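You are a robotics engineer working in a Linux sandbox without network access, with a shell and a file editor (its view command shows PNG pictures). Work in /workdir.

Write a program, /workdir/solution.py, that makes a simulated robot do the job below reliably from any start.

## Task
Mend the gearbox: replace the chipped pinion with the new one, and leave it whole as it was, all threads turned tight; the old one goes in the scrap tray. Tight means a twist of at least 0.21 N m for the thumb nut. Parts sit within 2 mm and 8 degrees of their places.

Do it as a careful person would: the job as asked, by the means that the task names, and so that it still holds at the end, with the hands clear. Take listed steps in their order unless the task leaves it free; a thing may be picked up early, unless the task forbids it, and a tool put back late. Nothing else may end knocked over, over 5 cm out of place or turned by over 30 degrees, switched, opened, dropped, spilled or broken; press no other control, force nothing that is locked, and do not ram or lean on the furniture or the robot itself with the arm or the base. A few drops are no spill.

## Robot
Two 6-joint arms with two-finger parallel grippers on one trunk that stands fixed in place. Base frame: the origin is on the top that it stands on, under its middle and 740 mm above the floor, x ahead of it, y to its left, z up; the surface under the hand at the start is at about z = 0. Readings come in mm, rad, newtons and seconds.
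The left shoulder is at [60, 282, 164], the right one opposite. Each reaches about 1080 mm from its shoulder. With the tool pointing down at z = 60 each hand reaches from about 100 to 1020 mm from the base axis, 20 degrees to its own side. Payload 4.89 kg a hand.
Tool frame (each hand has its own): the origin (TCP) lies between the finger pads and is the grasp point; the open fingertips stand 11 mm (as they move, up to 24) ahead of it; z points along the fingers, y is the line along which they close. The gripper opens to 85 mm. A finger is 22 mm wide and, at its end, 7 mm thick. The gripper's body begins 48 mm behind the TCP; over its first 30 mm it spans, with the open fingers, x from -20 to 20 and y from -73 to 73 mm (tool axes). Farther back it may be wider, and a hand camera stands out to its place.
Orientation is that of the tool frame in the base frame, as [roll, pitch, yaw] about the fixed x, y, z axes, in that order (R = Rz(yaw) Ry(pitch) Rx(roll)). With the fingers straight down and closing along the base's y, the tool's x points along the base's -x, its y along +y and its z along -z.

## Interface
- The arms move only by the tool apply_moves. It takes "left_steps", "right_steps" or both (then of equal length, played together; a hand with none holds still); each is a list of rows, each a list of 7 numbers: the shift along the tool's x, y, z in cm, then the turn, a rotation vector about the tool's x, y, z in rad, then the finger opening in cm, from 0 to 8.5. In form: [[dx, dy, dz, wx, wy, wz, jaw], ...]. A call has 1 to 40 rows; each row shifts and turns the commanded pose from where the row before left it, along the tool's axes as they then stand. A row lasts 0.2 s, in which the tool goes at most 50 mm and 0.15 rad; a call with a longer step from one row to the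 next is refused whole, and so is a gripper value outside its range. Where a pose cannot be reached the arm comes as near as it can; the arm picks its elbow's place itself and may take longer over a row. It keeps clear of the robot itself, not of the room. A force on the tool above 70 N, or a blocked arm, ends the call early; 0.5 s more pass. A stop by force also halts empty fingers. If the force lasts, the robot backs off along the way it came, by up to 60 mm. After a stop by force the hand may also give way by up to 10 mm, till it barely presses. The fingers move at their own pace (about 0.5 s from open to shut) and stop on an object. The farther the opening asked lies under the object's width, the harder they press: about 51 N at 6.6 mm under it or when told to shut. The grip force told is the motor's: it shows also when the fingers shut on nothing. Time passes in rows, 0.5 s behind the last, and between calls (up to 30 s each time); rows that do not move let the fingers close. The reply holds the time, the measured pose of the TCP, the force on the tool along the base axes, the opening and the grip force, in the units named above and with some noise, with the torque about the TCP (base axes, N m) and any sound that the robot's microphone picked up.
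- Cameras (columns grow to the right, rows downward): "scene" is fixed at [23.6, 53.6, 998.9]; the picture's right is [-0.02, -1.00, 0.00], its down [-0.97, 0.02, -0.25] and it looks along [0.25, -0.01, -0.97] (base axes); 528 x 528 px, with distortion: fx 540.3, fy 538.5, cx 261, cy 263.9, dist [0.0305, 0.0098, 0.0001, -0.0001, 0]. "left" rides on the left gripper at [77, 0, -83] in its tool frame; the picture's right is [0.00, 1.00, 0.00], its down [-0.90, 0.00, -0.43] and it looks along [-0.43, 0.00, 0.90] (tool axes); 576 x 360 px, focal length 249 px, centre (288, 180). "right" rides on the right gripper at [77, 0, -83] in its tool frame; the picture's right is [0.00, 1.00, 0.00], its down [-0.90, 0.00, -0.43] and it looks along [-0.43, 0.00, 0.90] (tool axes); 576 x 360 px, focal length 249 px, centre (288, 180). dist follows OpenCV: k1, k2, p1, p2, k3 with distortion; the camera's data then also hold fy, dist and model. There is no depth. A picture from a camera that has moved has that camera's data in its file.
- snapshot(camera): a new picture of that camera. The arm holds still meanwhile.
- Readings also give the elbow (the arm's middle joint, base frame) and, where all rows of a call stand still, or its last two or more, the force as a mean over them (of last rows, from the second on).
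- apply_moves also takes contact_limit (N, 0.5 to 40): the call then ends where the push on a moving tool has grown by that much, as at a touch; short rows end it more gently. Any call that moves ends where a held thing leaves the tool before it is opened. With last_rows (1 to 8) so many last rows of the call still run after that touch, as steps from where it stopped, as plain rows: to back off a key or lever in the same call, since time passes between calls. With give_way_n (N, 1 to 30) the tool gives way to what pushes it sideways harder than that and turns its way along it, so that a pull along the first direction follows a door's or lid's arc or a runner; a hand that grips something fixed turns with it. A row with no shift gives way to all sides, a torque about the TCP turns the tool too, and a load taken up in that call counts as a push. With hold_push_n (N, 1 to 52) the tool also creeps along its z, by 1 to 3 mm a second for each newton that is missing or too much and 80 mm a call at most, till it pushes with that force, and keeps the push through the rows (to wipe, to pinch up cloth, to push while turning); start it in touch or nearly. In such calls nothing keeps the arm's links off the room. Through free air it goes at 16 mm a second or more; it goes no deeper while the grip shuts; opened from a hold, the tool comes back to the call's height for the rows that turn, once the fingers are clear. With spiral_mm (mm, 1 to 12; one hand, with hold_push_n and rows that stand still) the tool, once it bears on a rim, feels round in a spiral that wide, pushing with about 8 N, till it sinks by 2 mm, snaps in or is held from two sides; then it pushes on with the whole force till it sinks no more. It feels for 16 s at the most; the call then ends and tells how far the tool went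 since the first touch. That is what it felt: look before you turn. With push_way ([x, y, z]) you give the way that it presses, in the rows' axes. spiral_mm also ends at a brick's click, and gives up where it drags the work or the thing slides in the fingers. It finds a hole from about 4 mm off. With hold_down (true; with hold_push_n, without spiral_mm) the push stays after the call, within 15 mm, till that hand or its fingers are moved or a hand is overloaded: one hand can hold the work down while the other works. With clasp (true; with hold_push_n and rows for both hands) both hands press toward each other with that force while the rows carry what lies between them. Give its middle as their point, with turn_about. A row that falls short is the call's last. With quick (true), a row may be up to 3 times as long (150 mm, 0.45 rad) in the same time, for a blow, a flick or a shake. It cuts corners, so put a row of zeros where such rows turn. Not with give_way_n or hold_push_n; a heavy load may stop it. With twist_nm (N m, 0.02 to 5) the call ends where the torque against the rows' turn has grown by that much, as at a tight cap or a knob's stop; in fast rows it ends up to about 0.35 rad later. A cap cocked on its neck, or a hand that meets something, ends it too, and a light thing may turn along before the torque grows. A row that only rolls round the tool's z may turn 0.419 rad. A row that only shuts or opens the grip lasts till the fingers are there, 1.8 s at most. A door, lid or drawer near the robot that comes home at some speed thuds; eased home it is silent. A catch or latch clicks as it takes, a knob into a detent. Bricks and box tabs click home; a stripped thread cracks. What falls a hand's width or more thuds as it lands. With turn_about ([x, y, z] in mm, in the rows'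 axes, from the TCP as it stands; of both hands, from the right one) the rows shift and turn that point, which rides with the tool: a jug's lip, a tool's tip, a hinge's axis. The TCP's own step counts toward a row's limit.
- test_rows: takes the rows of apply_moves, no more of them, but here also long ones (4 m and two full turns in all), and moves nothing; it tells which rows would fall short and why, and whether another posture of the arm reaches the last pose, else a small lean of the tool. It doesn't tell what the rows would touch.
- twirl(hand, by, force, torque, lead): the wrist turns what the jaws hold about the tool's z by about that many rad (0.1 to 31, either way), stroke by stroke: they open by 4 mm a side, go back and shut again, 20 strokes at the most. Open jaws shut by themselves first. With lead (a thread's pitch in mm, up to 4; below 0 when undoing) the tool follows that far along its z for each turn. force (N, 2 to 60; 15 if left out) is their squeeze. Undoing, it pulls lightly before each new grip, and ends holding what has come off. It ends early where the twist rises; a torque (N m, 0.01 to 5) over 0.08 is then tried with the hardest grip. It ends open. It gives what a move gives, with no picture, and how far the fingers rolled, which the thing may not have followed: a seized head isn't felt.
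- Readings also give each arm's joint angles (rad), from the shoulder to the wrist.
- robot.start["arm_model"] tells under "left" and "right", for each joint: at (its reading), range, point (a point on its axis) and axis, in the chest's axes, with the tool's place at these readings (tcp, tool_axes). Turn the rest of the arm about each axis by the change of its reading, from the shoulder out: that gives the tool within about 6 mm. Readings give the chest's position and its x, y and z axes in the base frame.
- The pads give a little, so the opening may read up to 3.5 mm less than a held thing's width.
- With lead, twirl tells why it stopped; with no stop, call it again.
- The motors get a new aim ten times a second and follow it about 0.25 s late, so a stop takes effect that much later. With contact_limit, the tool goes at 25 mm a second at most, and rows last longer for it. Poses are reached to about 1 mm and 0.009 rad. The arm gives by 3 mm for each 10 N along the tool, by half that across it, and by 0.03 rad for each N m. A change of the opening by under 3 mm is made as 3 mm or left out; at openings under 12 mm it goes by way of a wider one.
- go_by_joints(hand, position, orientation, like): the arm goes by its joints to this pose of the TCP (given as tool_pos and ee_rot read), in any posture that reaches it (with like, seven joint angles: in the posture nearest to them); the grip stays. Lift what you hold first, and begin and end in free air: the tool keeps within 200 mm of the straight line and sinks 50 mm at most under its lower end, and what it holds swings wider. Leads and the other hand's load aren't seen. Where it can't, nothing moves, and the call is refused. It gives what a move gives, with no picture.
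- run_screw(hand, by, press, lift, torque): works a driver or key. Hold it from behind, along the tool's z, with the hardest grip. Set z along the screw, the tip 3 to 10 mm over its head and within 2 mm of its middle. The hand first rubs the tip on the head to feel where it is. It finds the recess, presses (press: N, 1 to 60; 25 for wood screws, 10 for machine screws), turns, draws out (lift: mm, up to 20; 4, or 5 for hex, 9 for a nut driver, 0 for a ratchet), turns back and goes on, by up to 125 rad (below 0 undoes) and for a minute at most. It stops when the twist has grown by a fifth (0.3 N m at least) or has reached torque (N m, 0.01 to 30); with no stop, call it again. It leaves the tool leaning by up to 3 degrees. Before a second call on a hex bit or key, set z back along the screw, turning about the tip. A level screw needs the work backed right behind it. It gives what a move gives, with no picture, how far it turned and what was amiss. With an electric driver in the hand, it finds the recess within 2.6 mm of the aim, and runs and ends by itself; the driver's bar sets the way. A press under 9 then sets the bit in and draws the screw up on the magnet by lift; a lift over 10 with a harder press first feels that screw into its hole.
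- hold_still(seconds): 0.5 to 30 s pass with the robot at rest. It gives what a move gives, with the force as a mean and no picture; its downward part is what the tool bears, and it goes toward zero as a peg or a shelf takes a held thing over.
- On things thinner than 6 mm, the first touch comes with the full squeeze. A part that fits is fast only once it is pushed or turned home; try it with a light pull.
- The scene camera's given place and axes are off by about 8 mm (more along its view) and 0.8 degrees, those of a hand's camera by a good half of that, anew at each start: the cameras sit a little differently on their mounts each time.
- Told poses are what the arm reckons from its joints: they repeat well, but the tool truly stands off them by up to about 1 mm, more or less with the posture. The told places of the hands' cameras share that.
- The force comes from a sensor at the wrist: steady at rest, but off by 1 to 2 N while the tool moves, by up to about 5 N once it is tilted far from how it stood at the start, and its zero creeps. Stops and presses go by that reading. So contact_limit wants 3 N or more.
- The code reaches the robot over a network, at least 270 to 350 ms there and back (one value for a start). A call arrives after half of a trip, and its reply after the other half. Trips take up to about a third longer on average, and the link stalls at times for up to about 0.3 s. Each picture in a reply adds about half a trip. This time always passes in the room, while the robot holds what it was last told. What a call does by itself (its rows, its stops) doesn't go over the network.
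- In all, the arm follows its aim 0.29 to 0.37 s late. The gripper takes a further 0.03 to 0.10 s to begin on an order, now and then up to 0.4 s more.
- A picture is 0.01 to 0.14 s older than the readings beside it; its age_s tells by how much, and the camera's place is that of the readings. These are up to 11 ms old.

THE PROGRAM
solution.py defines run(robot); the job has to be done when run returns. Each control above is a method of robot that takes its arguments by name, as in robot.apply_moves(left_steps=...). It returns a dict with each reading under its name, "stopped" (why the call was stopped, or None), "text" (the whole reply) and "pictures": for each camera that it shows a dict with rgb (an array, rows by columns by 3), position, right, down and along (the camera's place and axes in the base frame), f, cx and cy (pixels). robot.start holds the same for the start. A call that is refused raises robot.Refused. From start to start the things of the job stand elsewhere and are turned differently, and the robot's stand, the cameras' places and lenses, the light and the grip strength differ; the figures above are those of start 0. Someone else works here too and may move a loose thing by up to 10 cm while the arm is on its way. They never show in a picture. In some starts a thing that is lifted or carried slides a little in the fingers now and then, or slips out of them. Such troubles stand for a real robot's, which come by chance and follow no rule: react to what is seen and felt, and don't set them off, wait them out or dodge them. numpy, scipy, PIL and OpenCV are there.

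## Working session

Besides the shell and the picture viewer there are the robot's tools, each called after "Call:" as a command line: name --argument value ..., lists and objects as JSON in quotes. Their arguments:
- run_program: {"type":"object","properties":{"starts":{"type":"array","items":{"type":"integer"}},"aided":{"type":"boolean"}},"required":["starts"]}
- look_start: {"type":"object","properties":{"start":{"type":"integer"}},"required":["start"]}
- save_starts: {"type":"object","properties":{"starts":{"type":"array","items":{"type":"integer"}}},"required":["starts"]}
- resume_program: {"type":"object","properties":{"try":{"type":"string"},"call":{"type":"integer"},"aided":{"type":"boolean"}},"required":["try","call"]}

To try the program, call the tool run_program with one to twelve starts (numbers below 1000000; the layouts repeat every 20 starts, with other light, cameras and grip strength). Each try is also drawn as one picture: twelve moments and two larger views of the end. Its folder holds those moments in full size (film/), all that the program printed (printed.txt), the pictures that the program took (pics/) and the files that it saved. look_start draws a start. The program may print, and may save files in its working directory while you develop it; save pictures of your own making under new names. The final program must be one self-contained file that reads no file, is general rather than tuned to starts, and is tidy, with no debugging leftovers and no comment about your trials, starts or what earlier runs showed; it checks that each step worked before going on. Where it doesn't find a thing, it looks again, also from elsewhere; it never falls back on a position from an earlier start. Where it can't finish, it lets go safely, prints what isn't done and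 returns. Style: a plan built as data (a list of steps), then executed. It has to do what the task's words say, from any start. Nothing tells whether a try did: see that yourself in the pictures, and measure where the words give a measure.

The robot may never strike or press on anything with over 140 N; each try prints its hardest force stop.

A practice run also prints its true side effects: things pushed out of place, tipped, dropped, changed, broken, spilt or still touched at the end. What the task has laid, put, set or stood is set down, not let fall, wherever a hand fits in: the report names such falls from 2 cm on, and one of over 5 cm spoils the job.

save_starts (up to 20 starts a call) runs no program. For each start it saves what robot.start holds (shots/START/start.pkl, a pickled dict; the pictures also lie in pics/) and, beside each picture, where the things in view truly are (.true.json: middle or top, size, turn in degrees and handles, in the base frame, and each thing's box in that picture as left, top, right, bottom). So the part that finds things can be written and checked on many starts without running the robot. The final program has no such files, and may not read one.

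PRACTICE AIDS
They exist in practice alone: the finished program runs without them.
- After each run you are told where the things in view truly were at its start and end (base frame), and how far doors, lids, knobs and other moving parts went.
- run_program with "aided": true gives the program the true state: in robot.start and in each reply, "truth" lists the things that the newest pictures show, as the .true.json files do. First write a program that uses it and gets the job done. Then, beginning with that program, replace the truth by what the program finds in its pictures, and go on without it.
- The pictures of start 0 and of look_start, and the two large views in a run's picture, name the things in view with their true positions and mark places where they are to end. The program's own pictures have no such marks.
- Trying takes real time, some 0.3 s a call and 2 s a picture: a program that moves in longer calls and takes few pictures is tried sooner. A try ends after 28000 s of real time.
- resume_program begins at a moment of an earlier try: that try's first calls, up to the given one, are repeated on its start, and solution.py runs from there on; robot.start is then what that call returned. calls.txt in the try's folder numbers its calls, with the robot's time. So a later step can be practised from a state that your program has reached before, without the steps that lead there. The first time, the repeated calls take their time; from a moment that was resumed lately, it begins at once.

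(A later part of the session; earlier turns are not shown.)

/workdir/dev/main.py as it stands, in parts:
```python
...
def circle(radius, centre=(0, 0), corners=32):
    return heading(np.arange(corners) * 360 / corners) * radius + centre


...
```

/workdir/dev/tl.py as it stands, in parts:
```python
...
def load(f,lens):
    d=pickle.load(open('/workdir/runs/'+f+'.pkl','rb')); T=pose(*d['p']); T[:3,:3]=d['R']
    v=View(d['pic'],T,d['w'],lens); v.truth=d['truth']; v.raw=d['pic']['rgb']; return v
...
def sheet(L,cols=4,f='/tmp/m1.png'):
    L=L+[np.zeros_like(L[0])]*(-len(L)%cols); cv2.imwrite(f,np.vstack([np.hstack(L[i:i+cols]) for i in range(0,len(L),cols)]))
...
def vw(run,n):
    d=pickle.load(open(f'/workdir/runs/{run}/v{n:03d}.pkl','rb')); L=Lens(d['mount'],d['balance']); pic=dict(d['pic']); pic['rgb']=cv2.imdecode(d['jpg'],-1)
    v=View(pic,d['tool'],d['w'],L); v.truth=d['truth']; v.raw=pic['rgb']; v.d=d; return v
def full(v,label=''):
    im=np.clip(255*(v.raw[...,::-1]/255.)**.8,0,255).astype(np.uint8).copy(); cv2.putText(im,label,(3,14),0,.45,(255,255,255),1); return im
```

```bash
cd /workdir/dev; sed -n 421,800p src/60_job.py
```

```text
            options += [(costs[k], pose(*spots[k]) @ turned) for k in np.argsort(costs)[np.arange(26) ** 2] if gap[k] > 12]
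        return [placed for _, placed in sorted(options, key=lambda option: option[0])]

    def park(self):
        """Leaves the held part on the free bench; if not yet upright, then so that the hand can go on righting it."""
        part = self.held
        resting = best_rest(part.shape, part.grasp, hand_cloud(part.width))[1]
        next_ways = ways_to_right(part.shape, resting)[:1] if tilt_of(resting) > part.shape.rests[0] else []

        def can_go_on(spot, ways):
            return all(self.best_tool([(0, spot @ tool) for cost, tool in options[:12] if cost < options[0][0] + 50],
                                      width, part, LEAST_FINGER_ROOM, dearest=200) is not None for width, options in ways)
        for ways, place in itertools.product((next_ways, []), self.free_places(part)):
            spots = [place @ pose(yaw=turn) for turn in range(0, 360, 180 if part.shape is BRIDGE else 30)]
            tools = [spot @ resting @ inverse(part.grasp) for spot in spots if can_go_on(spot, ways)]
            tool = self.best_tool(by_yaw(tools, yaw_of(self.arm.tool @ DOWN)), part.width, part, dearest=200)
            if tool is not None:
                self.lift()
                self.move(self.route(raised(tool, CARRY_HEIGHT)), step=32.0)
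                self.bench.use_up([apply(tool @ part.grasp, part.shape.corners)])
                return self.set_down(tool @ part.grasp)
        raise Trouble(f'there is no room for the {part.name}')

    def present(self, yaw=None):
        """Brings the held part over its seat; gives the hand's pose with the part home."""
        part = self.held
        yaw = part.seat_yaw if yaw is None else yaw
        turn = wrap(yaw - yaw_of(part.seat @ inverse(part.grasp) @ DOWN))
        if part.shape is not NUT:
            turn -= wrap(turn, part.shape.period)
        seat, clear = part.seat @ pose(yaw=turn), part.entry + 11 - part.seat[2, 3]
        self.lift()
        self.move(self.route(raised(seat, clear) @ inverse(part.grasp)), step=32.0)
        self.track_held(self.look())
        if tilt_of(self.arm.tool @ part.grasp) > 8:
            raise Trouble(f'the {part.name} has tilted in the fingers')
        return seat @ inverse(part.grasp)

    def wiggle(self, width):
        """Rows that take the hand twice round a small circle, with a slight turn to and fro."""
        angles = np.arange(17) * 45.0
        places = np.c_[heading(angles), np.sin(np.radians(angles / 2))] * width
        steps = np.diff(np.vstack([np.zeros(3), places, np.zeros((4, 3))]), axis=0)
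        return [self.arm.row((x, y, 0), (0, 0, turn)) for x, y, turn in steps]

    def feel_in(self, short, yaw=None):
        """Lowers the held part onto its shaft, pin or stud, feeling about till it is no more than so far from home."""
        part = self.held
        for turn in (0, 0, 7, -7) if part.shape is PINION else (0, 0, 0):
            tool = self.present(yaw) @ pose(yaw=turn)
            above = raised(tool, self.arm.aim[2, 3] - tool[2, 3])
            self.move([above, STILL, STILL, raised(tool, -5)], step=3.0, contact_limit=6)
            for width in (0.7, 1.5):
                if self.arm.tool[2, 3] > tool[2, 3] + short:
                    self.play(self.wiggle(width), hold_push_n=7)
            if self.arm.tool[2, 3] < tool[2, 3] + short:
                return
            part.placed = self.arm.tool @ part.grasp
        raise Trouble(f'the {part.name} does not go in')

    # Threads.

    def stroke(self, way):
        """Rows that turn the nut down (way 1) or up (way -1) by one stroke of the wrist."""
        turn = way * STROKE / STROKE_ROWS
        return [self.arm.row((0, 0, THREAD_PITCH * turn / 360), (0, 0, turn))] * STROKE_ROWS

    def new_hold(self, way, slack=0.0):
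        """Rows that let go of the nut, turn the wrist back and grip again."""
        rows = [self.arm.row((0, 0, slack))] * (slack > 0) + self.set_jaw(NUT.grip.width + FINGER_ROOM - 2)
        rows += [self.arm.row(turn=(0, 0, -way * STROKE / STROKE_ROWS))] * STROKE_ROWS
        return rows + self.set_jaw(0.0)

    def holds_by_thread(self, rows):
        """Runs the rows and then tries the held nut with a light pull, which is left on."""
        self.play(rows + [self.arm.row((0, 0, -PULL / 2))] * 2 + [self.arm.row()] * 3)
        return self.arm.force[2] < -4.5

    # The steps of the plan.

    def make_room(self):
        self.idle.move([raised(self.idle.aim, 480 - self.idle.aim[2, 3]), hand_at(*AT_REST)])

    def has_room(self):
        return self.idle.tool[2, 3] > AT_REST[2] - 100

    def find_gearbox(self):
        self.overview = [self.look_from(hand_at(*place)) for place in LOOKOUTS]
        self.lens.balance = colour_balance(self.overview)
        for view in self.overviews():
            view.channels.clear()
            frame = gearbox_in(view, view.tool[:2, 3])
            if frame is None:
                continue
            stations = [((0, -25, 190), -120), ((0, 0, 150), -50), ((-20, 25, 220), 20), ((0, 0, 160), 90)]
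            self.arm.move([raised(hand_at(*frame[:2, 3], 0), self.arm.aim[2, 3])])
            views = [self.look_from(frame @ hand_at(*place, yaw)) for place, yaw in stations]
            members = [(PLATE, pose()), (KNOB, pose(z=KNOB_SEAT)), *((NUT, pose(*post, NUT_SEAT)) for post in POSTS)]
            frame = calibrate(views + self.overview[1:], frame, members)
            if min(agreement(shape, frame @ seat, views) for shape, seat in members) > SURE:
                self.overview += views
                return self.lay_out(frame)

    def lay_out(self, frame):
        self.frame, self.fixed = frame, [apply(frame, solid) for solid in HOUSING]
        for name, shape, place, entry in [('knob', KNOB, (0, 0, KNOB_SEAT), SHAFT_TOP),
                                          ('left nut', NUT, (*POSTS[0], NUT_SEAT), STUD_TOP),
                                          ('right nut', NUT, (*POSTS[1], NUT_SEAT), STUD_TOP),
                                          ('bridge', BRIDGE, (0, 0, BRIDGE_SEAT), SHAFT_TOP),
                                          ('spider', SPIDER, (0, 0, SPIDER_SEAT), SHAFT_TOP)]:
            seat = frame @ pose(*place)
            self.parts[name] = Part(name, shape, seat, seat, entry, seat_yaw=yaw_of(frame) - (90 if shape is BRIDGE else 0))

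    def knows_gearbox(self):
        return self.frame is not None

    def survey_bench(self):
        for name, shape in (('tray', TRAY), ('new pinion', PINION)):
            part = Part(name, shape, pose(*self.frame[:2, 3]))
            if not any(self.sight(part, view, 450) for view in self.overviews()):
                raise Trouble(f'the {name} is not to be seen')
            self.parts[name] = part
        self.bench.learn(self.overview, self.solids())

    def knows_bench(self):
        return bool(self.free_places(self.parts['bridge']))

    def take_off(self, part):
        home = part.home
        self.pick(part)
        if home and part.on_axis:
            part.seat = part.placed
        self.park()

    def unscrew(self, part):
        if not part.on_axis:
            return self.take_off(part)
        home = part.home
        self.pick(part, yaw=self.arm.swing(part.seat) - STROKE / 2)
        if home:
            part.seat = part.placed
        for number in range(12):
            caught = self.holds_by_thread((self.new_hold(-1, PULL) if number else []) + self.stroke(-1))
            part.placed = self.arm.tool @ part.grasp
            if not caught:
                return self.park()
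        raise Trouble(f'the {part.name} does not come off')

    def is_parked(self, part):
        if not part.on_axis:
            self.locate(part)
        return part.stands

    def find_pins(self):
        spider = self.parts['spider']
        views = [self.look_from(self.frame @ hand_at(20, 0, 135, yaw)) for yaw in (-60, 0)]
        best = max((fit(SPIDER, spider.seat @ pose(yaw=turn), views) for turn in range(-60, 60, 12)), key=lambda result: result.score)
        if best.score < 0.4:
            raise Trouble('the spider is not seen in its place')
        spider.placed = spider.seat = pose(*spider.seat[:3, 3], yaw=yaw_of(best.placed))
        spider.seat_yaw = yaw_of(spider.seat)
        self.pins = [spider.seat @ pose(yaw=turn) @ pose(PIN_CIRCLE, 0, PINION_SEAT - SPIDER_SEAT) for turn in (0, 120, -120)]
        self.fixed += [apply(pin, PIN) for pin in self.pins]
        self.parts.update({f'pinion {k}': Part('pinion', PINION, pin) for k, pin in enumerate(self.pins)})

    def knows_pins(self):
        return bool(self.pins)

    def find_chipped(self):
        view = self.look_from(self.frame @ hand_at(60, 0, 140))
        brownness = [np.median(sample(view.channel('brown') / (view.channel('light') + 10),
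                                      view.pixels(apply(pin, at_height(circle(16), 14)))[None])) for pin in self.pins]
        order = np.argsort(brownness)
        if brownness[order[2]] < brownness[order[1]] + 0.12:
            raise Trouble('no pinion looks worn')
        pin = self.pins[order[2]]
        fits = [best_fit(shape, self.pins[k], [view], ON_AXIS) for k, shape in zip(order, (PINION, PINION, CHIPPED))]
        phase = np.angle(sum(f.score ** 2 * np.exp(2j * np.pi * yaw_of(f.placed) / PINION.period) for f in fits))
        seat = pose(*pin[:3, 3], yaw=phase / (2 * np.pi) * PINION.period)
        inward = wrap(yaw_of(pin) + 180)
        yaw = min((inward, inward + 180), key=lambda yaw: abs(self.arm.wrist(hand_at(*pin[:3, 3], yaw))) > 140)
        self.parts['chipped pinion'] = Part('chipped pinion', CHIPPED, seat, seat, PIN_TOP, seat_yaw=yaw)
        del self.parts[f'pinion {order[2]}']
        new = self.parts['new pinion']
        new.seat, new.entry, new.seat_yaw = seat, PIN_TOP, yaw

    def knows_chipped(self):
        return 'chipped pinion' in self.parts

    def scrap(self, part):
        tray = self.parts['tray']
        if part.lost and self.is_scrapped(part):
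            return
        self.pick(part)
        for _ in range(4):
            tools = [tray.placed @ pose(z=TRAY_FLOOR, yaw=turn) @ inverse(part.grasp) for turn in range(0, 360, 15)]
            tool = self.best_tool(by_yaw(tools, 0.0), part.width, tray)
            if tool is None:
                raise Trouble('the hand does not reach the tray')
            self.lift()
            self.move(self.route(raised(tool, CARRY_HEIGHT + 10)), step=32.0)
            if self.locate(tray):
                return self.set_down(tool @ part.grasp)
        raise Trouble('the tray is not where it was seen')

    def is_scrapped(self, part):
        """Whether something covers a pinion's share of the tray's red floor."""
        tray = self.parts['tray']
        view = self.look_at(tray.middle, 150, self.arm.wrist(self.arm.tool))
        if not self.sight(tray, view, 130):
            self.search(tray)
            view = self.look()
        floor = apply(tray.placed, np.mgrid[-50:51:2, -40:41:2, 8:9].reshape(3, -1).T)
        redness = sample(view.likeness('red'), view.pixels(floor[view.sees(floor)])[None])
        part.lost = np.mean(redness < 0.4 * np.percentile(redness, 80)) < 0.08
        if not part.lost:
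            part.placed = tray.placed
        return not part.lost

    def put_in(self, part):
        self.pick(part)
        self.feel_in(short=3)
        self.release()

    def is_home(self, part):
        part.lost = not self.measure_on_axis(part)
        return part.home

    def screw_on(self, part):
        yaw = self.arm.swing(part.seat) + STROKE / 2
        self.pick(part, yaw)
        if not part.on_axis:
            self.feel_in(short=10, yaw=yaw)
        for number in range(12):
            if number:
                self.play(self.new_hold(1, PULL * (number == 1)))
            if not self.play(self.stroke(1), twist_nm=0.12):
                break
            if number == 0 and not self.holds_by_thread([]):
                raise Trouble(f'the thread of the {part.name} has not caught')
        self.release()

    def tighten(self, part):
        self.pick(part, yaw_of(self.arm.tool @ DOWN))
        self.held = None
        self.arm.call('twirl', hand=self.arm.hand, by=3, force=40, torque=TIGHT, lead=THREAD_PITCH)
        part.tight = 'rose to the torque asked' in self.arm.text
        self.held = part
        self.release()

    def is_tight(self, part):
        return part.tight and self.is_home(part)

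    def press_on(self, part):
        self.arm.sounds.clear()
        self.arm.jaw = 0.0
        tool = part.seat @ hand_at(0, 0, part.shape.height + fingertip(0))
        self.move(self.route(raised(tool, HOVER / 2)))
        self.move([raised(tool, 8), STILL, raised(tool, -4)], step=3.0, contact_limit=5)
        self.play([self.arm.row()] * 15, hold_push_n=SNAP_FORCE)
        part.tight |= any('snap' in sound for sound in self.arm.sounds)
        self.move([raised(tool, HOVER / 2)], step=8.0)
        self.play(self.set_jaw(part.width + FINGER_ROOM))

    def withdraw(self):
        self.move(self.route(raised(self.frame @ DOWN, 280)))

    def is_clear(self):
        return self.arm.tool[2, 3] > 250

    def let_go(self):
        """Leaves the hand empty and clear of everything; what cannot be parked is lowered where the hand is."""
        if self.held:
            with suppress(Trouble):
                return self.park()
        if self.held:
            self.arm.move([raised(self.arm.aim, -self.arm.aim[2, 3])], step=4.0, contact_limit=4)
            self.held.placed, self.held.lost, self.held = self.arm.tool @ self.held.grasp, True, None
        self.arm.play(self.set_jaw(min(85.0, max(self.arm.jaw, self.arm.opening + 10))))
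        self.arm.move([raised(self.arm.aim, max(0, 150 - self.arm.aim[2, 3]))], step=20.0)


# ---------------------------------------------------------------------------------------------------------------------
# The plan.

@dataclass
class Step:
    words: str
    action: object
    check: object
    part: str = None


LOOKING_ROUND = [
    Step('draw the right arm out of the way', Job.make_room, Job.has_room),
    Step('find the gearbox', Job.find_gearbox, Job.knows_gearbox),
    Step('find the tray, the new pinion and room for the parts', Job.survey_bench, Job.knows_bench),
]
OPENING = [
    Step('pull the knob off', Job.take_off, Job.is_parked, 'knob'),
    Step('undo the left nut', Job.unscrew, Job.is_parked, 'left nut'),
    Step('undo the right nut', Job.unscrew, Job.is_parked, 'right nut'),
    Step('lift the bridge off', Job.take_off, Job.is_parked, 'bridge'),
    Step('find the pins', Job.find_pins, Job.knows_pins),
    Step('lift the spider off', Job.take_off, Job.is_parked, 'spider'),
]
MENDING = [
    Step('find the chipped pinion', Job.find_chipped, Job.knows_chipped),
    Step('put the chipped pinion in the scrap tray', Job.scrap, Job.is_scrapped, 'chipped pinion'),
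    Step('put the new pinion in', Job.put_in, Job.is_home, 'new pinion'),
]
CLOSING = [
    Step('put the spider back', Job.put_in, Job.is_home, 'spider'),
    Step('put the bridge back', Job.put_in, Job.is_home, 'bridge'),
    Step('screw the left nut on', Job.screw_on, Job.is_home, 'left nut'),
    Step('turn the left nut tight', Job.tighten, Job.is_tight, 'left nut'),
    Step('screw the right nut on', Job.screw_on, Job.is_home, 'right nut'),
    Step('turn the right nut tight', Job.tighten, Job.is_tight, 'right nut'),
    Step('put the knob back', Job.put_in, Job.is_home, 'knob'),
    Step('press the knob home', Job.press_on, Job.is_tight, 'knob'),
    Step('take the hand away', Job.withdraw, Job.is_clear),
]
PLAN = LOOKING_ROUND + OPENING + MENDING + CLOSING
TRIES = 4


def digging_out(job, name, steps):
    """The steps that remain once this part has fallen into the gearbox: open that, fetch the part out, and go on."""
    opening = [step for step in OPENING if (job.parts[step.part].on_axis if step.part else not step.check(job))]
    fetching = Step(f'fetch the {name} out of the gearbox', Job.take_off, Job.is_parked, name)
    return [*opening, fetching, *(step for step in steps if step not in OPENING + CLOSING), *CLOSING]


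def carry_out(job, step):
    arguments = [job.parts[step.part]] if step.part else []
    for _ in range(TRIES):
        try:
            step.action(job, *arguments)
            if step.check(job, *arguments):
                return True
            print(f'Could not {step.words}: the check failed.')
        except (Trouble, job.robot.Refused) as trouble:
            print(f'Could not {step.words}: {trouble}.')
        try:
            job.let_go()
        except (Trouble, job.robot.Refused) as trouble:
            print(f'Could not clear the hand: {trouble}.')
    return False


def run(robot):
    job, steps = Job(robot), PLAN
    while steps:
        step = steps[0]
        if carry_out(job, step):
            steps = steps[1:]
        elif step.part and job.is_buried(job.parts[step.part]):
            steps = digging_out(job, step.part, steps)
        else:
            print('Not done: ' + '; '.join(left.words for left in steps) + '.')
            return
    print('The gearbox is mended.')
```

```bash
cd /workdir/dev; sed -n 25,48p ../runs/024_start33/log.txt | cut -c1-260; ls ../runs/024_start33 ../runs/024_start33/film | head -60; cat hooks.py
```

```text
  #20 look pick
    = pick knob None (299.5 119.5 80.0 y-0.0 t0.0) mid [299.5 119.5  94. ] grasp (-0.7 -0.4 -26.0 y-0.1 t0.4) score [1.0] TRUE [300.0, 120.0, 94.0] y-90.0 t0
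  #22 t48 play<move<_move n2  (300.0 119.9 129.5 y0.0 t0.3) F [ 0.  -0.3 -0.1] T-0.01 w41.4 g49 heard: pop
  #23 t50 play<move<_move n5  (338.0 215.1 133.0 y0.0 t0.2) F [ 0.2 -0.3 -0.1] T-0.01 w41.4 g49 
  #24 t52 _move<park<take_off n5  (332.6 209.9 132.8 y0.0 t0.2) F [ 0.2 -0.3  0.2] T0.00 w53.2 g0 
DROPPED knob (338.8 215.3 134.0 y0.0 t0.2)
!!!! Could not pull the knob off: the knob has slipped out of the fingers.
  #25 t53 let_go<carry_out<carry_out n1  (332.6 209.9 132.7 y0.0 t0.2) F [ 0.2 -0.2  0.2] T-0.01 w63.1 g0 
  #26 t54 move<let_go<carry_out n1  (332.2 209.9 150.2 y0.0 t0.2) F [ 0.1 -0.3  0. ] T0.00 w63.1 g0 
  #28 t60 move<look_from<look_at n19  (332.5 209.6 149.6 y-134.7 t0.2) F [ 0.  -0.2 -0.1] T-0.02 w85.1 g0 
  #29 look look_from
  #31 t65 move<look_from<look_at n17  (332.5 209.7 149.7 y-14.8 t0.3) F [ 0.1 -0.1 -0.3] T-0.01 w85.1 g0 
  #32 look look_from
  #34 t70 move<look_from<look_at n18  (332.5 210.4 149.3 y105.7 t0.4) F [ 0.  -0.2 -0.1] T0.01 w85.1 g0 
  #35 look look_from
    = examine knob False (332.6 209.9 0.0 y0.0 t0.0) mid [332.6 209.9  14. ]  score 0.07 
  #37 t78 move<look_from<look_at n30  (333.2 210.5 260.4 y-104.6 t0.3) F [ 0.4 -0.4 -0.1] T-0.02 w85.1 g0 
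  #38 look look_from
  #40 t85 move<look_from<look_at n20  (655.1 -129.1 141.8 y-155.8 t22.1) F [  1.6  -8.2 -22.7] T0.05 w85.1 g0 stops so far: 1, the hardest at 243 N | stopped in row 20 (left hand): the force on the tool passed its limit at 243 N (the readings are from after th
  #41 look look_from
  #43 t91 move<look_from<look_at n21  (662.4 -144.5 273.7 y-32.6 t17.6) F [ 0.4 -0.8  0.7] T0.01 w85.1 g0 stops so far: 1, the hardest at 243 N
  #44 look look_from
  #46 t96 move<look_from<look_at n18  (660.8 -144.1 149.9 y86.3 t0.1) F [ 0.2 -0.4  0.4] T0.00 w85.1 g0 stops so far: 1, the hardest at 243 N
  #47 look look_from
../runs/024_start33:
calls.txt
film
film.png
log.txt
pics
printed.txt
s000.pkl
s001.pkl
s016.pkl
s117.pkl
solution.py
v003.pkl
v005.pkl
v007.pkl
v010.pkl
v012.pkl
v014.pkl
v016.pkl
v020.pkl
v029.pkl
v032.pkl
v035.pkl
v038.pkl
v041.pkl
v044.pkl
v047.pkl
v050.pkl
v053.pkl
v056.pkl
v059.pkl
v076.pkl
v081.pkl
v084.pkl
v087.pkl
v094.pkl
v099.pkl
v102.pkl
v105.pkl
v108.pkl
v111.pkl
v114.pkl
v117.pkl
v122.pkl
v138.pkl
v141.pkl
v144.pkl
v147.pkl
v150.pkl
v153.pkl
v156.pkl
v159.pkl
v162.pkl
v165.pkl
v168.pkl
v171.pkl
v174.pkl
v176.pkl
v178.pkl
v180.pkl

# ---- development hooks
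import pickle as _pk, time as _tm, sys as _sys, traceback as _tb
_log=open('log.txt','w',buffering=1); _print=print; _S=dict(n=0,clock=0,truth=None,job=None,step='')
np.set_printoptions(suppress=True,precision=1,linewidth=250)
def L(*a): _print(*a,file=_log)
def print(*a):
    if 'slipped' not in str(a) or not _S.pop('quiet',0): _print('[%d]'%_S['clock'],*a)
    L('!!!!',*a)
def _d(T): return '(%.1f %.1f %.1f y%.1f t%.1f)'%(*T[:3,3],yaw_of(T),tilt_of(T))
_NAMES={'pinion':'pinion','knob':'drive knob','left nut':'thumb nut','right nut':'thumb nut','bridge':'bearing bridge','spider':'pin spider','new pinion':'pinion','chipped pinion':'chipped pinion','tray':'scrap tray'}
def _true(part,at=None):
    T=[t for t in _S['truth'] or [] if t['name']==_NAMES[part.name] and 'centre' in t]
    if not T: return ''
    at=part.placed if at is None else at
    t=min(T,key=lambda t:np.linalg.norm(np.array(t['centre'])-apply(at,part.shape.middle))); return 'TRUE %s y%s t%s'%(t['centre'],t['yaw'],t['tilt'])
_call=Arm.call
def _c(self,control,**kw):
    r=getattr(self.robot,control)(**kw); self.read(r); _S['clock']=r['clock']; _S['n']+=1
    ex=[l for l in r['text'].split('\n') if not l.startswith(('left_','right_','chest','clock','truth')) and 'joints allow' not in l and l.strip()]
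    n=len(kw.get(self.hand+'_steps',[])); o={k:v for k,v in kw.items() if 'steps' not in k}
    L('  #%d t%.0f %s n%d %s'%(_S['n'],r['clock'],_sys._getframe(2).f_code.co_name+'<'+_sys._getframe(3).f_code.co_name+'<'+_sys._getframe(4).f_code.co_name if control=='apply_moves' else control,n,o or ''),_d(self.tool@DOWN),'F',self.force,'T%.2f'%r[self.hand+'_wrist_torque'][2],'w%.1f g%.0f'%(self.opening,self.squeeze),' | '.join(ex)[:260])
Arm.call=_c
_reaches=Arm.reaches
def _r(self,w):
    ok=_reaches(self,w); _S['n']+=1
    if not ok: L('  #%d no reach'%_S['n'],_d(w[-1]@DOWN))
    return ok
Arm.reaches=_r
def _look(self):
    r=self.robot.snapshot(camera=self.arm.hand); pic=r['pictures'][self.arm.hand]; _S['truth']=r.get('truth'); _S['n']+=1; _S['job']=self
    who=_sys._getframe(1).f_code.co_name
    _pk.dump(dict(pic={k:v for k,v in pic.items() if k!='rgb'},tool=self.arm.tool,w=self.arm.opening,truth=r.get('truth'),who=who,step=_S['step'],mount=self.lens.mount,balance=self.lens.balance,
        held=self.held and self.held.name,parts={k:(p.placed,p.seat,p.grasp) for k,p in self.parts.items()},jpg=cv2.imencode('.png',pic['rgb'])[1]),open('v%03d.pkl'%_S['n'],'wb'))
    L('  #%d look'%_S['n'],who)
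    return View(pic,self.arm.tool,self.arm.opening,self.lens)
Job.look=_look
_last={}
def _wrapfit(name):
    f=globals()[name]
    def g(*a,**k):
        r=f(*a,**k); _last.setdefault('s',[]).append(round(float(r.score),2)); return r
    globals()[name]=g
_wrapfit('fit')
def _wrap(name):
    f=getattr(Job,name)
    def g(self,*a,**k):
        _last['s']=[]; r=f(self,*a,**k)
        p=a[0] if a and isinstance(a[0],Part) else self.held
        if p is not None:
            at=self.arm.tool@p.grasp if self.held is p else p.placed
            L('    =',name,p.name,r if not isinstance(r,np.ndarray) else _d(r),_d(at),'mid',apply(at,p.shape.middle),'grasp '+_d(DOWN@p.grasp) if self.held is p else '','score',max(_last['s'],default=None) if name!='pick' else _last['s'][-1:],_true(p,at))
        return r
    setattr(Job,name,g)
for _n in ('locate','examine','measure_on_axis','track_held','pick','seize','is_scrapped'): _wrap(_n)
_co=carry_out
def carry_out(job,step):
    _S['step']=step.words; L('STEP',step.words,'t%.0f'%_S['clock'])
    _pk.dump(dict(step=step.words,frame=job.frame,fixed=job.fixed,pins=job.pins,mount=job.lens.mount,balance=job.lens.balance,bare=job.bench.bare,clutter=job.bench.clutter.astype(np.float16),jaw=job.arm.jaw,
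        model=job.robot.start.get('arm_model'),parts={k:{f:v for f,v in p.__dict__.items() if f!='shape'} for k,p in job.parts.items()}),open('s%03d.pkl'%_S['n'],'wb'))
    try: return _co(job,step)
    except Exception: L(_tb.format_exc()); raise

_dc=Job.drag_clear
def _drag(self,part): L('!!!! drag',part.name); return _dc(self,part)
Job.drag_clear=_drag
```

```bash
cd /workdir/dev; sed -n 36,50p ../runs/024_start33/calls.txt | cut -c1-400; ls ../runs/024_start33/film; cat ../runs/024_start33/printed.txt | head -30; cat tl.py
```

```text
36 71.5 s test_rows
37 78.5 s apply_moves
38 78.8 s snapshot
39 79.5 s test_rows
40 84.7 s apply_moves
41 85.0 s snapshot
42 85.5 s test_rows
43 90.7 s apply_moves
44 91.0 s snapshot
45 91.5 s test_rows
46 96.1 s apply_moves
47 96.4 s snapshot
48 97.4 s test_rows
49 102.6 s apply_moves
50 102.9 s snapshot
00_0s.png
01_29s.png
02_70s.png
03_96s.png
04_131s.png
05_192s.png
06_249s.png
07_355s.png
08_457s.png
09_573s.png
10_790s.png
11_861s.png
[496] Could not undo the left nut: the left nut is not to be seen.
[676] Could not undo the left nut: the left nut is not to be seen.
[857] Could not undo the left nut: the left nut is not to be seen.
[860] Not done: undo the left nut; undo the right nut; lift the bridge off; find the pins; lift the spider off; find the chipped pinion; put the chipped pinion in the scrap tray; put the new pinion in; put the spider back; put the bridge back; screw the left nut on; turn the left nut tight; screw the right nut on; turn the right nut tight; put the knob back; press the knob home; take the hand away.
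import pickle,glob,time,sys,json
for f in sorted(glob.glob('/workdir/dev/src/[123]*.py')): exec(open(f).read())
np.set_printoptions(suppress=True,precision=2,linewidth=200)
def lens_of(st):
    L=Lens(); L.mount=pose(*pickle.load(open(f'/tmp/cal{st}.pkl','rb'))[:6]); return L
def load(f,lens):
    d=pickle.load(open('/workdir/runs/'+f+'.pkl','rb')); T=pose(*d['p']); T[:3,:3]=d['R']
    v=View(d['pic'],T,d['w'],lens); v.truth=d['truth']; v.raw=d['pic']['rgb']; return v
def draw(v,items,size=480,label='',r=None,c=None):
    E=[]
    for shape,T in items:
        P,N,F,S=match_edges(shape,T,v,2); E.append((v.pixels(apply(T,P)),F,S))
    uv=np.vstack([e[0] for e in E])
    if len(uv)==0: uv=np.array([[0,0],[575,359]])
    if c is None: c=(uv.min(0)+uv.max(0))/2
    if r is None: r=(uv.max(0)-uv.min(0)).max()/2+8
    s=size/(2*r); M=np.array([[s,0,size/2-s*c[0]],[0,s,size/2-s*c[1]]])
    im=cv2.warpAffine(np.clip(255*(v.raw[...,::-1]/255.)**.75,0,255).astype(np.uint8),M,(size,size),flags=cv2.INTER_CUBIC)
    for u,F,S in E:
        for a,b,ok in zip(u,F,S):
            good=ok and np.linalg.norm(a-b)<.9
            cv2.circle(im,tuple(np.round((M@[*a,1])*8).astype(int)),12,(255,255,0) if good else (255,0,255),-1,cv2.LINE_AA,3)
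    cv2.putText(im,label,(3,14),0,.45,(255,255,255),1); return im
def sheet(L,cols=4,f='/tmp/m1.png'):
    L=L+[np.zeros_like(L[0])]*(-len(L)%cols); cv2.imwrite(f,np.vstack([np.hstack(L[i:i+cols]) for i in range(0,len(L),cols)]))
def desc(T): return '%.1f %.1f %.1f y%.1f t%.1f'%(*T[:3,3],yaw_of(T),tilt_of(T))
def tru(v,name): return [(t.get('centre',t.get('top')),t['yaw'],t.get('tilt')) for t in v.truth if t['name']==name]
def views_of(run,lens):
    out=[]
    for d in pickle.load(open(f'/workdir/runs/{run}/views.pkl','rb')):
        v=View(d['pic'],d['tool'],d['w'],lens); v.truth=d['truth']; v.raw=d['pic']['rgb']; v.d=d; out.append(v)
    return out
def balance(views):
    rgb=np.concatenate([v.rgb[:200:4,::4].reshape(-1,3) for v in views]); m=np.median(rgb/(rgb.mean(1,keepdims=True)+1),0); return m.mean()/m
def vw(run,n):
    d=pickle.load(open(f'/workdir/runs/{run}/v{n:03d}.pkl','rb')); L=Lens(d['mount'],d['balance']); pic=dict(d['pic']); pic['rgb']=cv2.imdecode(d['jpg'],-1)
    v=View(pic,d['tool'],d['w'],L); v.truth=d['truth']; v.raw=pic['rgb']; v.d=d; return v
def full(v,label=''):
    im=np.clip(255*(v.raw[...,::-1]/255.)**.8,0,255).astype(np.uint8).copy(); cv2.putText(im,label,(3,14),0,.45,(255,255,255),1); return im
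```

View /workdir/runs/024_start33/film.png

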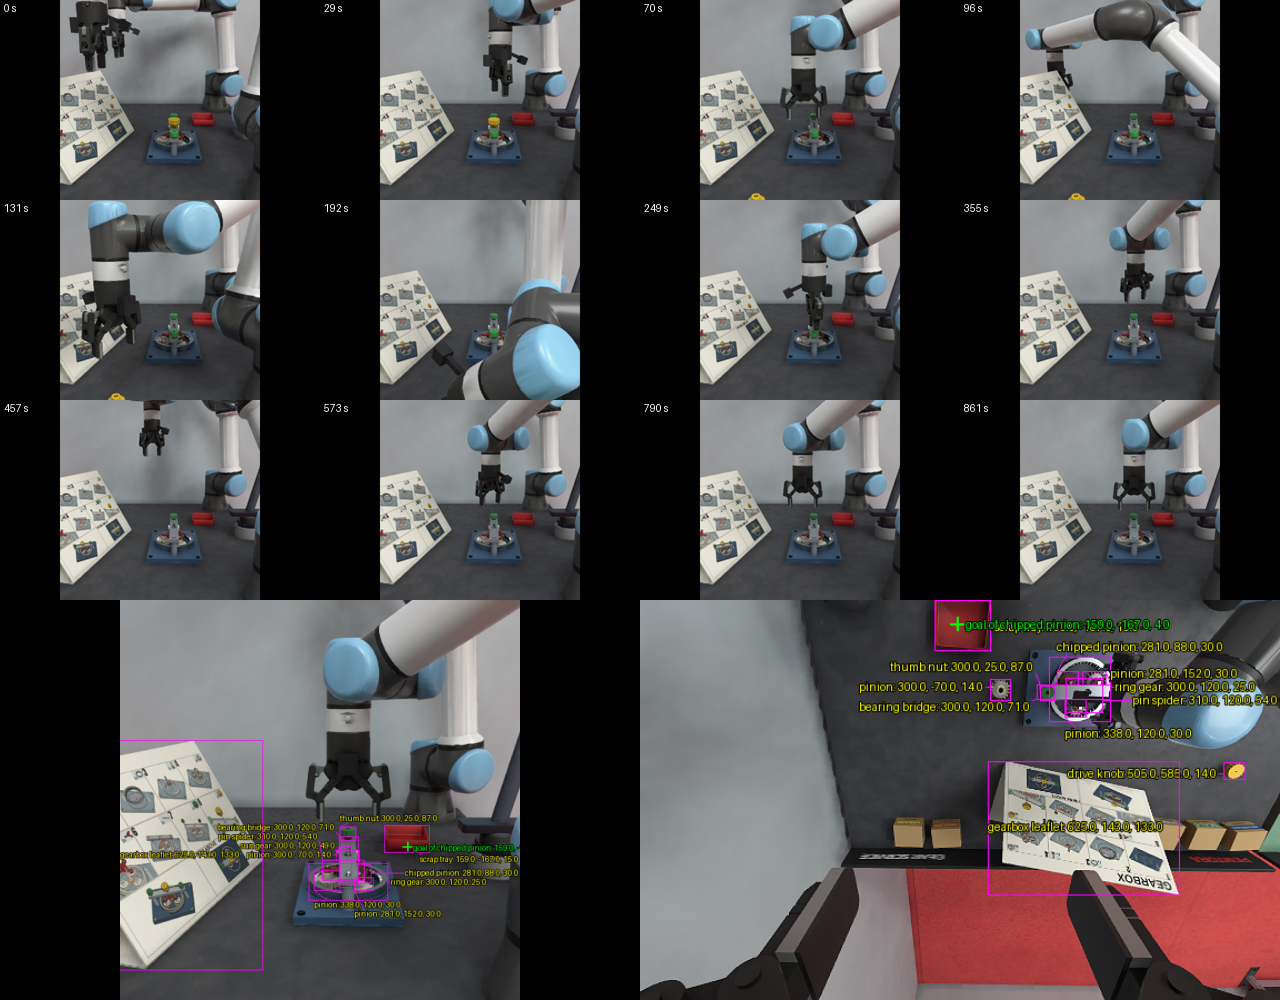

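```bash
cd /workdir/dev; cat off.py; cat > /tmp/a.py <<'E'
from tl import *
import matplotlib
L=[full(vw('024_start33',n),str(n)) for n in (38,41,44,47)]
sheet(L,2)
d=pickle.load(open('/workdir/runs/024_start33/s016.pkl','rb'))
im=np.dstack([d['bare']*120,np.clip(d['clutter'].astype(float),0,255),np.zeros(d['bare'].shape)]).astype(np.uint8)
im=cv2.resize(im,None,fx=1.5,fy=1.5,interpolation=0)
for x,y in [(333,210),(655,-129),(60,420),(300,120)]:
    cv2.circle(im,(int((x+100)/2.5*1.5),int((y+600)/2.5*1.5)),4,(0,0,255),-1)
cv2.imwrite('/tmp/m2.png',im[::-1])
E
sed -i '/matplotlib/d' /tmp/a.py; PYTHONPATH=. python3 /tmp/a.py
```

```text
# offline Job from a saved state, with a robot that reaches everything
exec(open('/workdir/dev/main.py').read())
import pickle,glob,time,sys
np.set_printoptions(suppress=True,precision=1,linewidth=200)
SHAPES={'knob':KNOB,'left nut':NUT,'right nut':NUT,'bridge':BRIDGE,'spider':SPIDER,'new pinion':PINION,'chipped pinion':CHIPPED,'tray':TRAY}
def desc(T): return '%.1f %.1f %.1f y%.1f t%.1f'%(*T[:3,3],yaw_of(T),tilt_of(T))
class Stop(Exception): pass
def job_at(run,n):
    f=[f for f in sorted(glob.glob(f'/workdir/runs/{run}/s[0-9]*.pkl')) if int(f[-7:-4])<=n][-1]; s=pickle.load(open(f,'rb'))
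    class R: start={'arm_model':s['model'],'chest position':np.array([0,0,164.]),'text':''}
    for h in('left','right'): R.start.update({h+'_tool_pos':[330,100,200],h+'_ee_rot':[np.pi,0,np.pi],h+'_force':[0,0,0],h+'_gripper_width':85,h+'_finger_force':0})
    j=Job(R); j.frame,j.fixed,j.pins=s['frame'],s['fixed'],s['pins']; j.bench.bare,j.bench.clutter=s['bare'],s['clutter'].astype(np.float32); j.lens.mount,j.lens.balance=s['mount'],s['balance']
    for k,p in s['parts'].items(): j.parts[k]=Part(shape=SHAPES.get(k,PINION),**p)
    j.arm.reaches=lambda w:True
    return j
def lying(S,c,tilt,way=0,spin=0):
    T=pose(yaw=way)@pose(about_y=tilt)@pose(yaw=spin); T=raised(T,-S.lowest(T)); return pose(*(np.array(c[:2])-apply(T,S.middle)[:2]))@T
def plan(j,p):
    out=[]; j.move=lambda *a,**k:True; j.play=lambda *a,**k:True
    def seize(part,tool,width): j.held,part.grasp,part.width=part,inverse(tool)@part.placed,width; j.arm.tool=j.arm.aim=tool; out.append('w%.0f lean%+.0f tip %s'%(width,lean_of(tool)*np.sign(tool[2,0]),apply(inverse(part.placed)@tool,[0,0,fingertip(width)])))
    def set_down(placed): t=placed@inverse(j.held.grasp); out.append('-> tilt %.0f lean%+.0f fall %.1f at %s'%(tilt_of(placed),lean_of(t)*np.sign(t[2,0]),j.held.shape.lowest(placed),placed[:2,3])); j.held=None
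    j.seize,j.set_down=seize,set_down; j.drag_clear=lambda part:out.append('DRAG'); t0=time.time()
    try: j.stand_up(p)
    except Trouble as e: out.append(str(e)); j.held=None
    return ' '.join(out)+' %.1fs'%(time.time()-t0)Traceback (most recent call last):
  File "/tmp/a.py", line 1, in <module>
    from tl import *
  File "/workdir/dev/tl.py", line 2, in <module>
    for f in sorted(glob.glob('/workdir/dev/src/[123]*.py')): exec(open(f).read())
                                                              ~~~~^^^^^^^^^^^^^^^^
  File "<string>", line 6, in <module>
ModuleNotFoundError: No module named 'cv2'
```

View /tmp/m1.png

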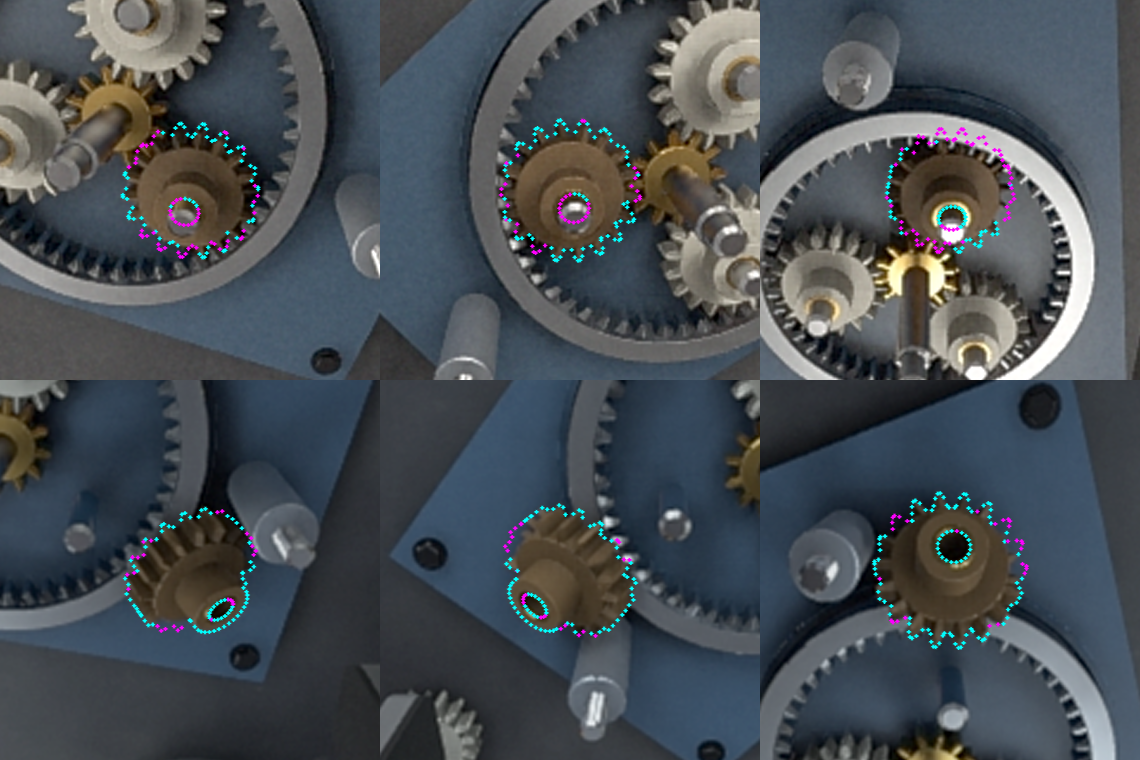

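View /tmp/m2.png

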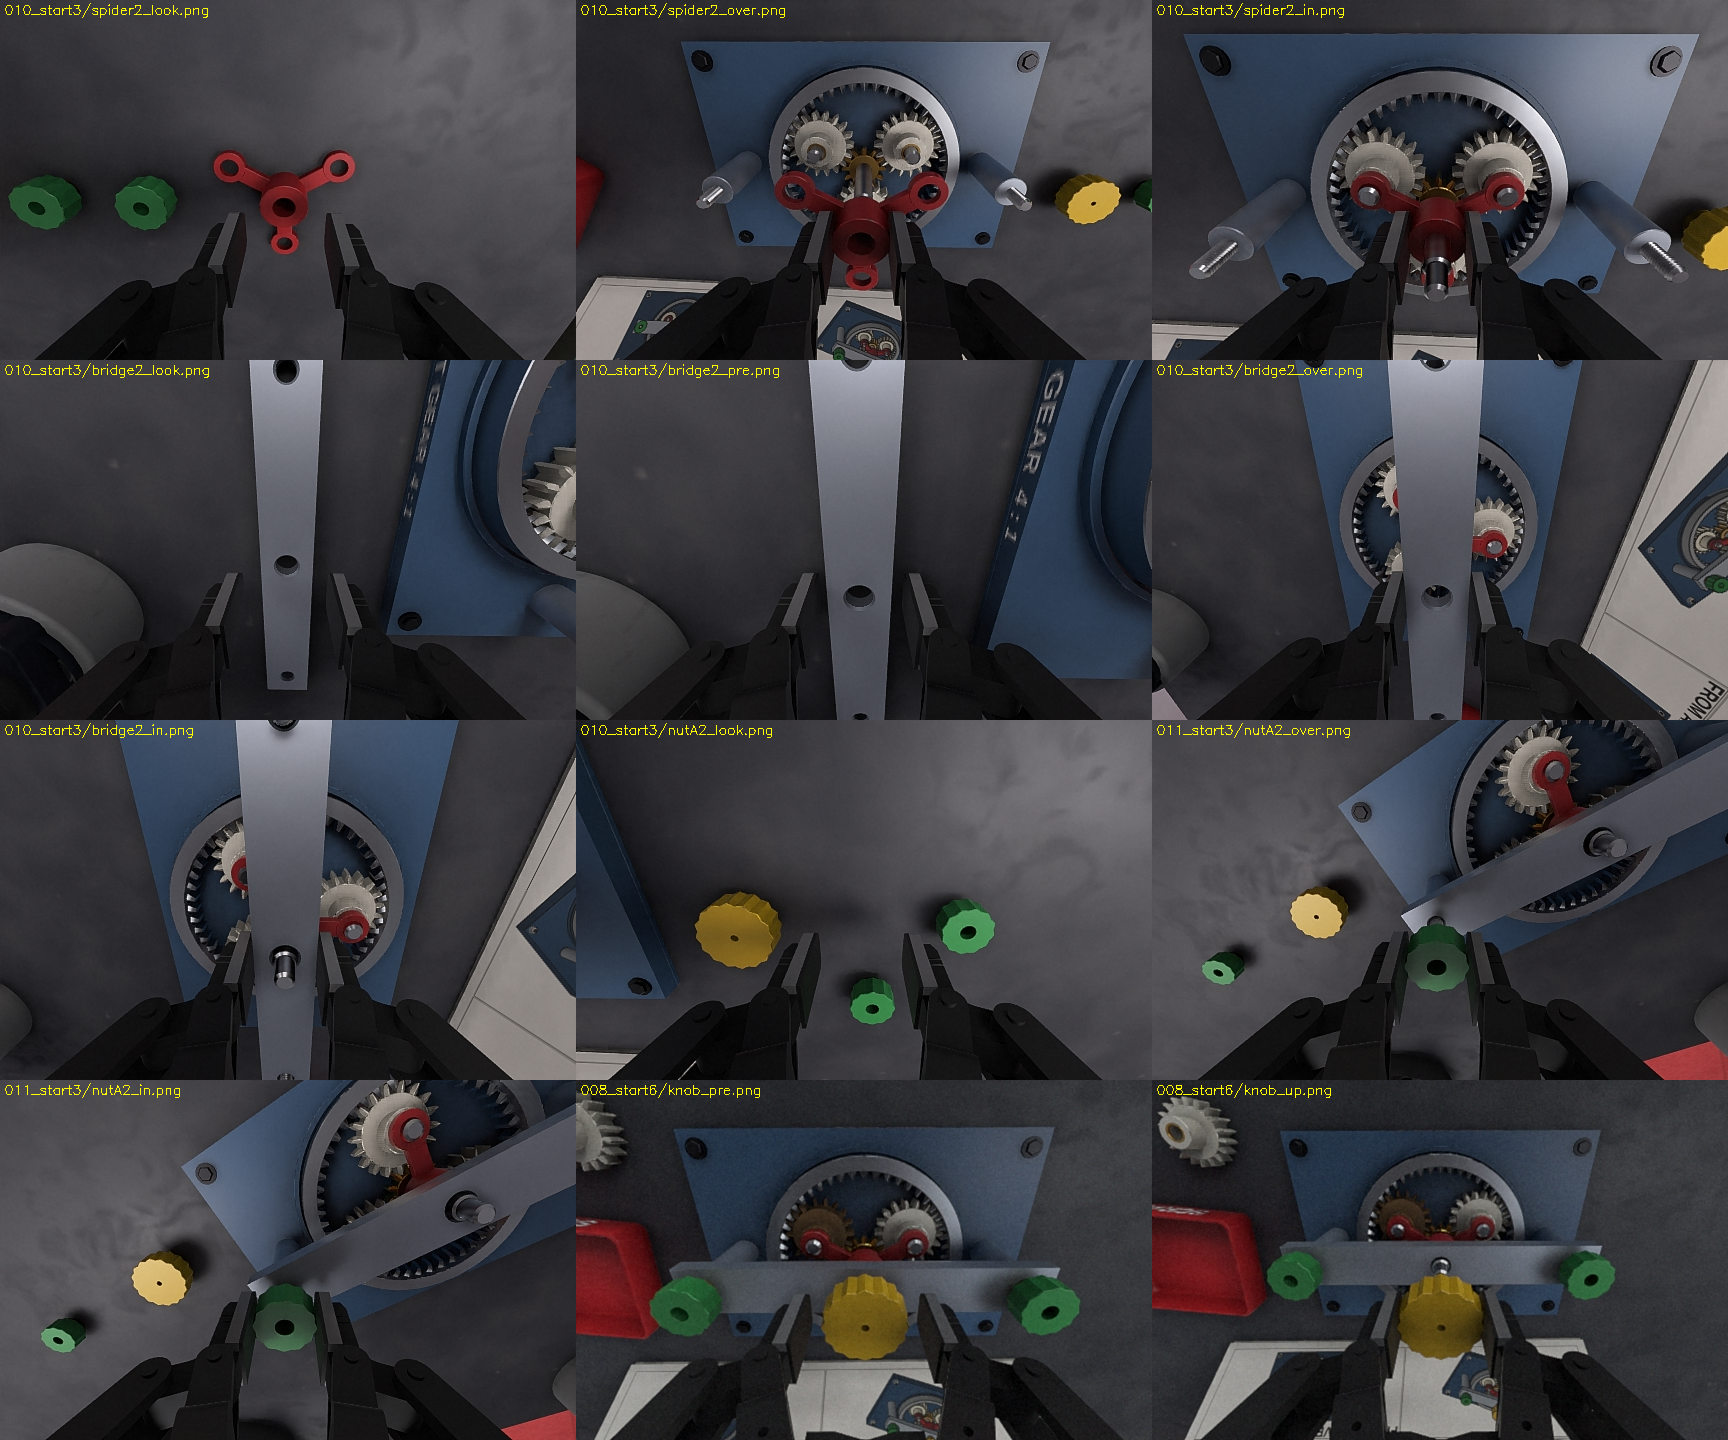

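View /workdir/runs/024_start33/film/03_96s.png

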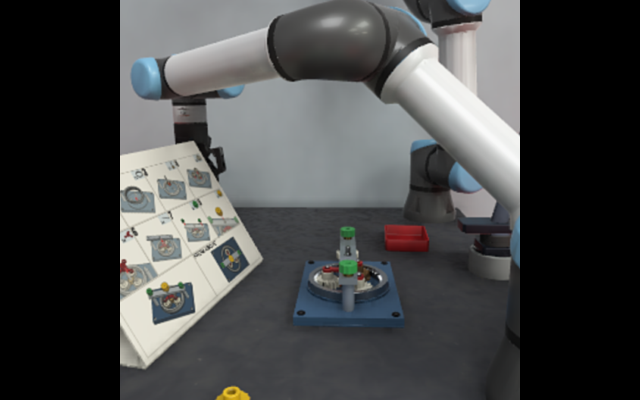

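```bash
cd /workdir/dev; echo $PYTHONPATH; cp /tmp/a.py ./ta.py; python3 ta.py
```

```text
(no output)
```

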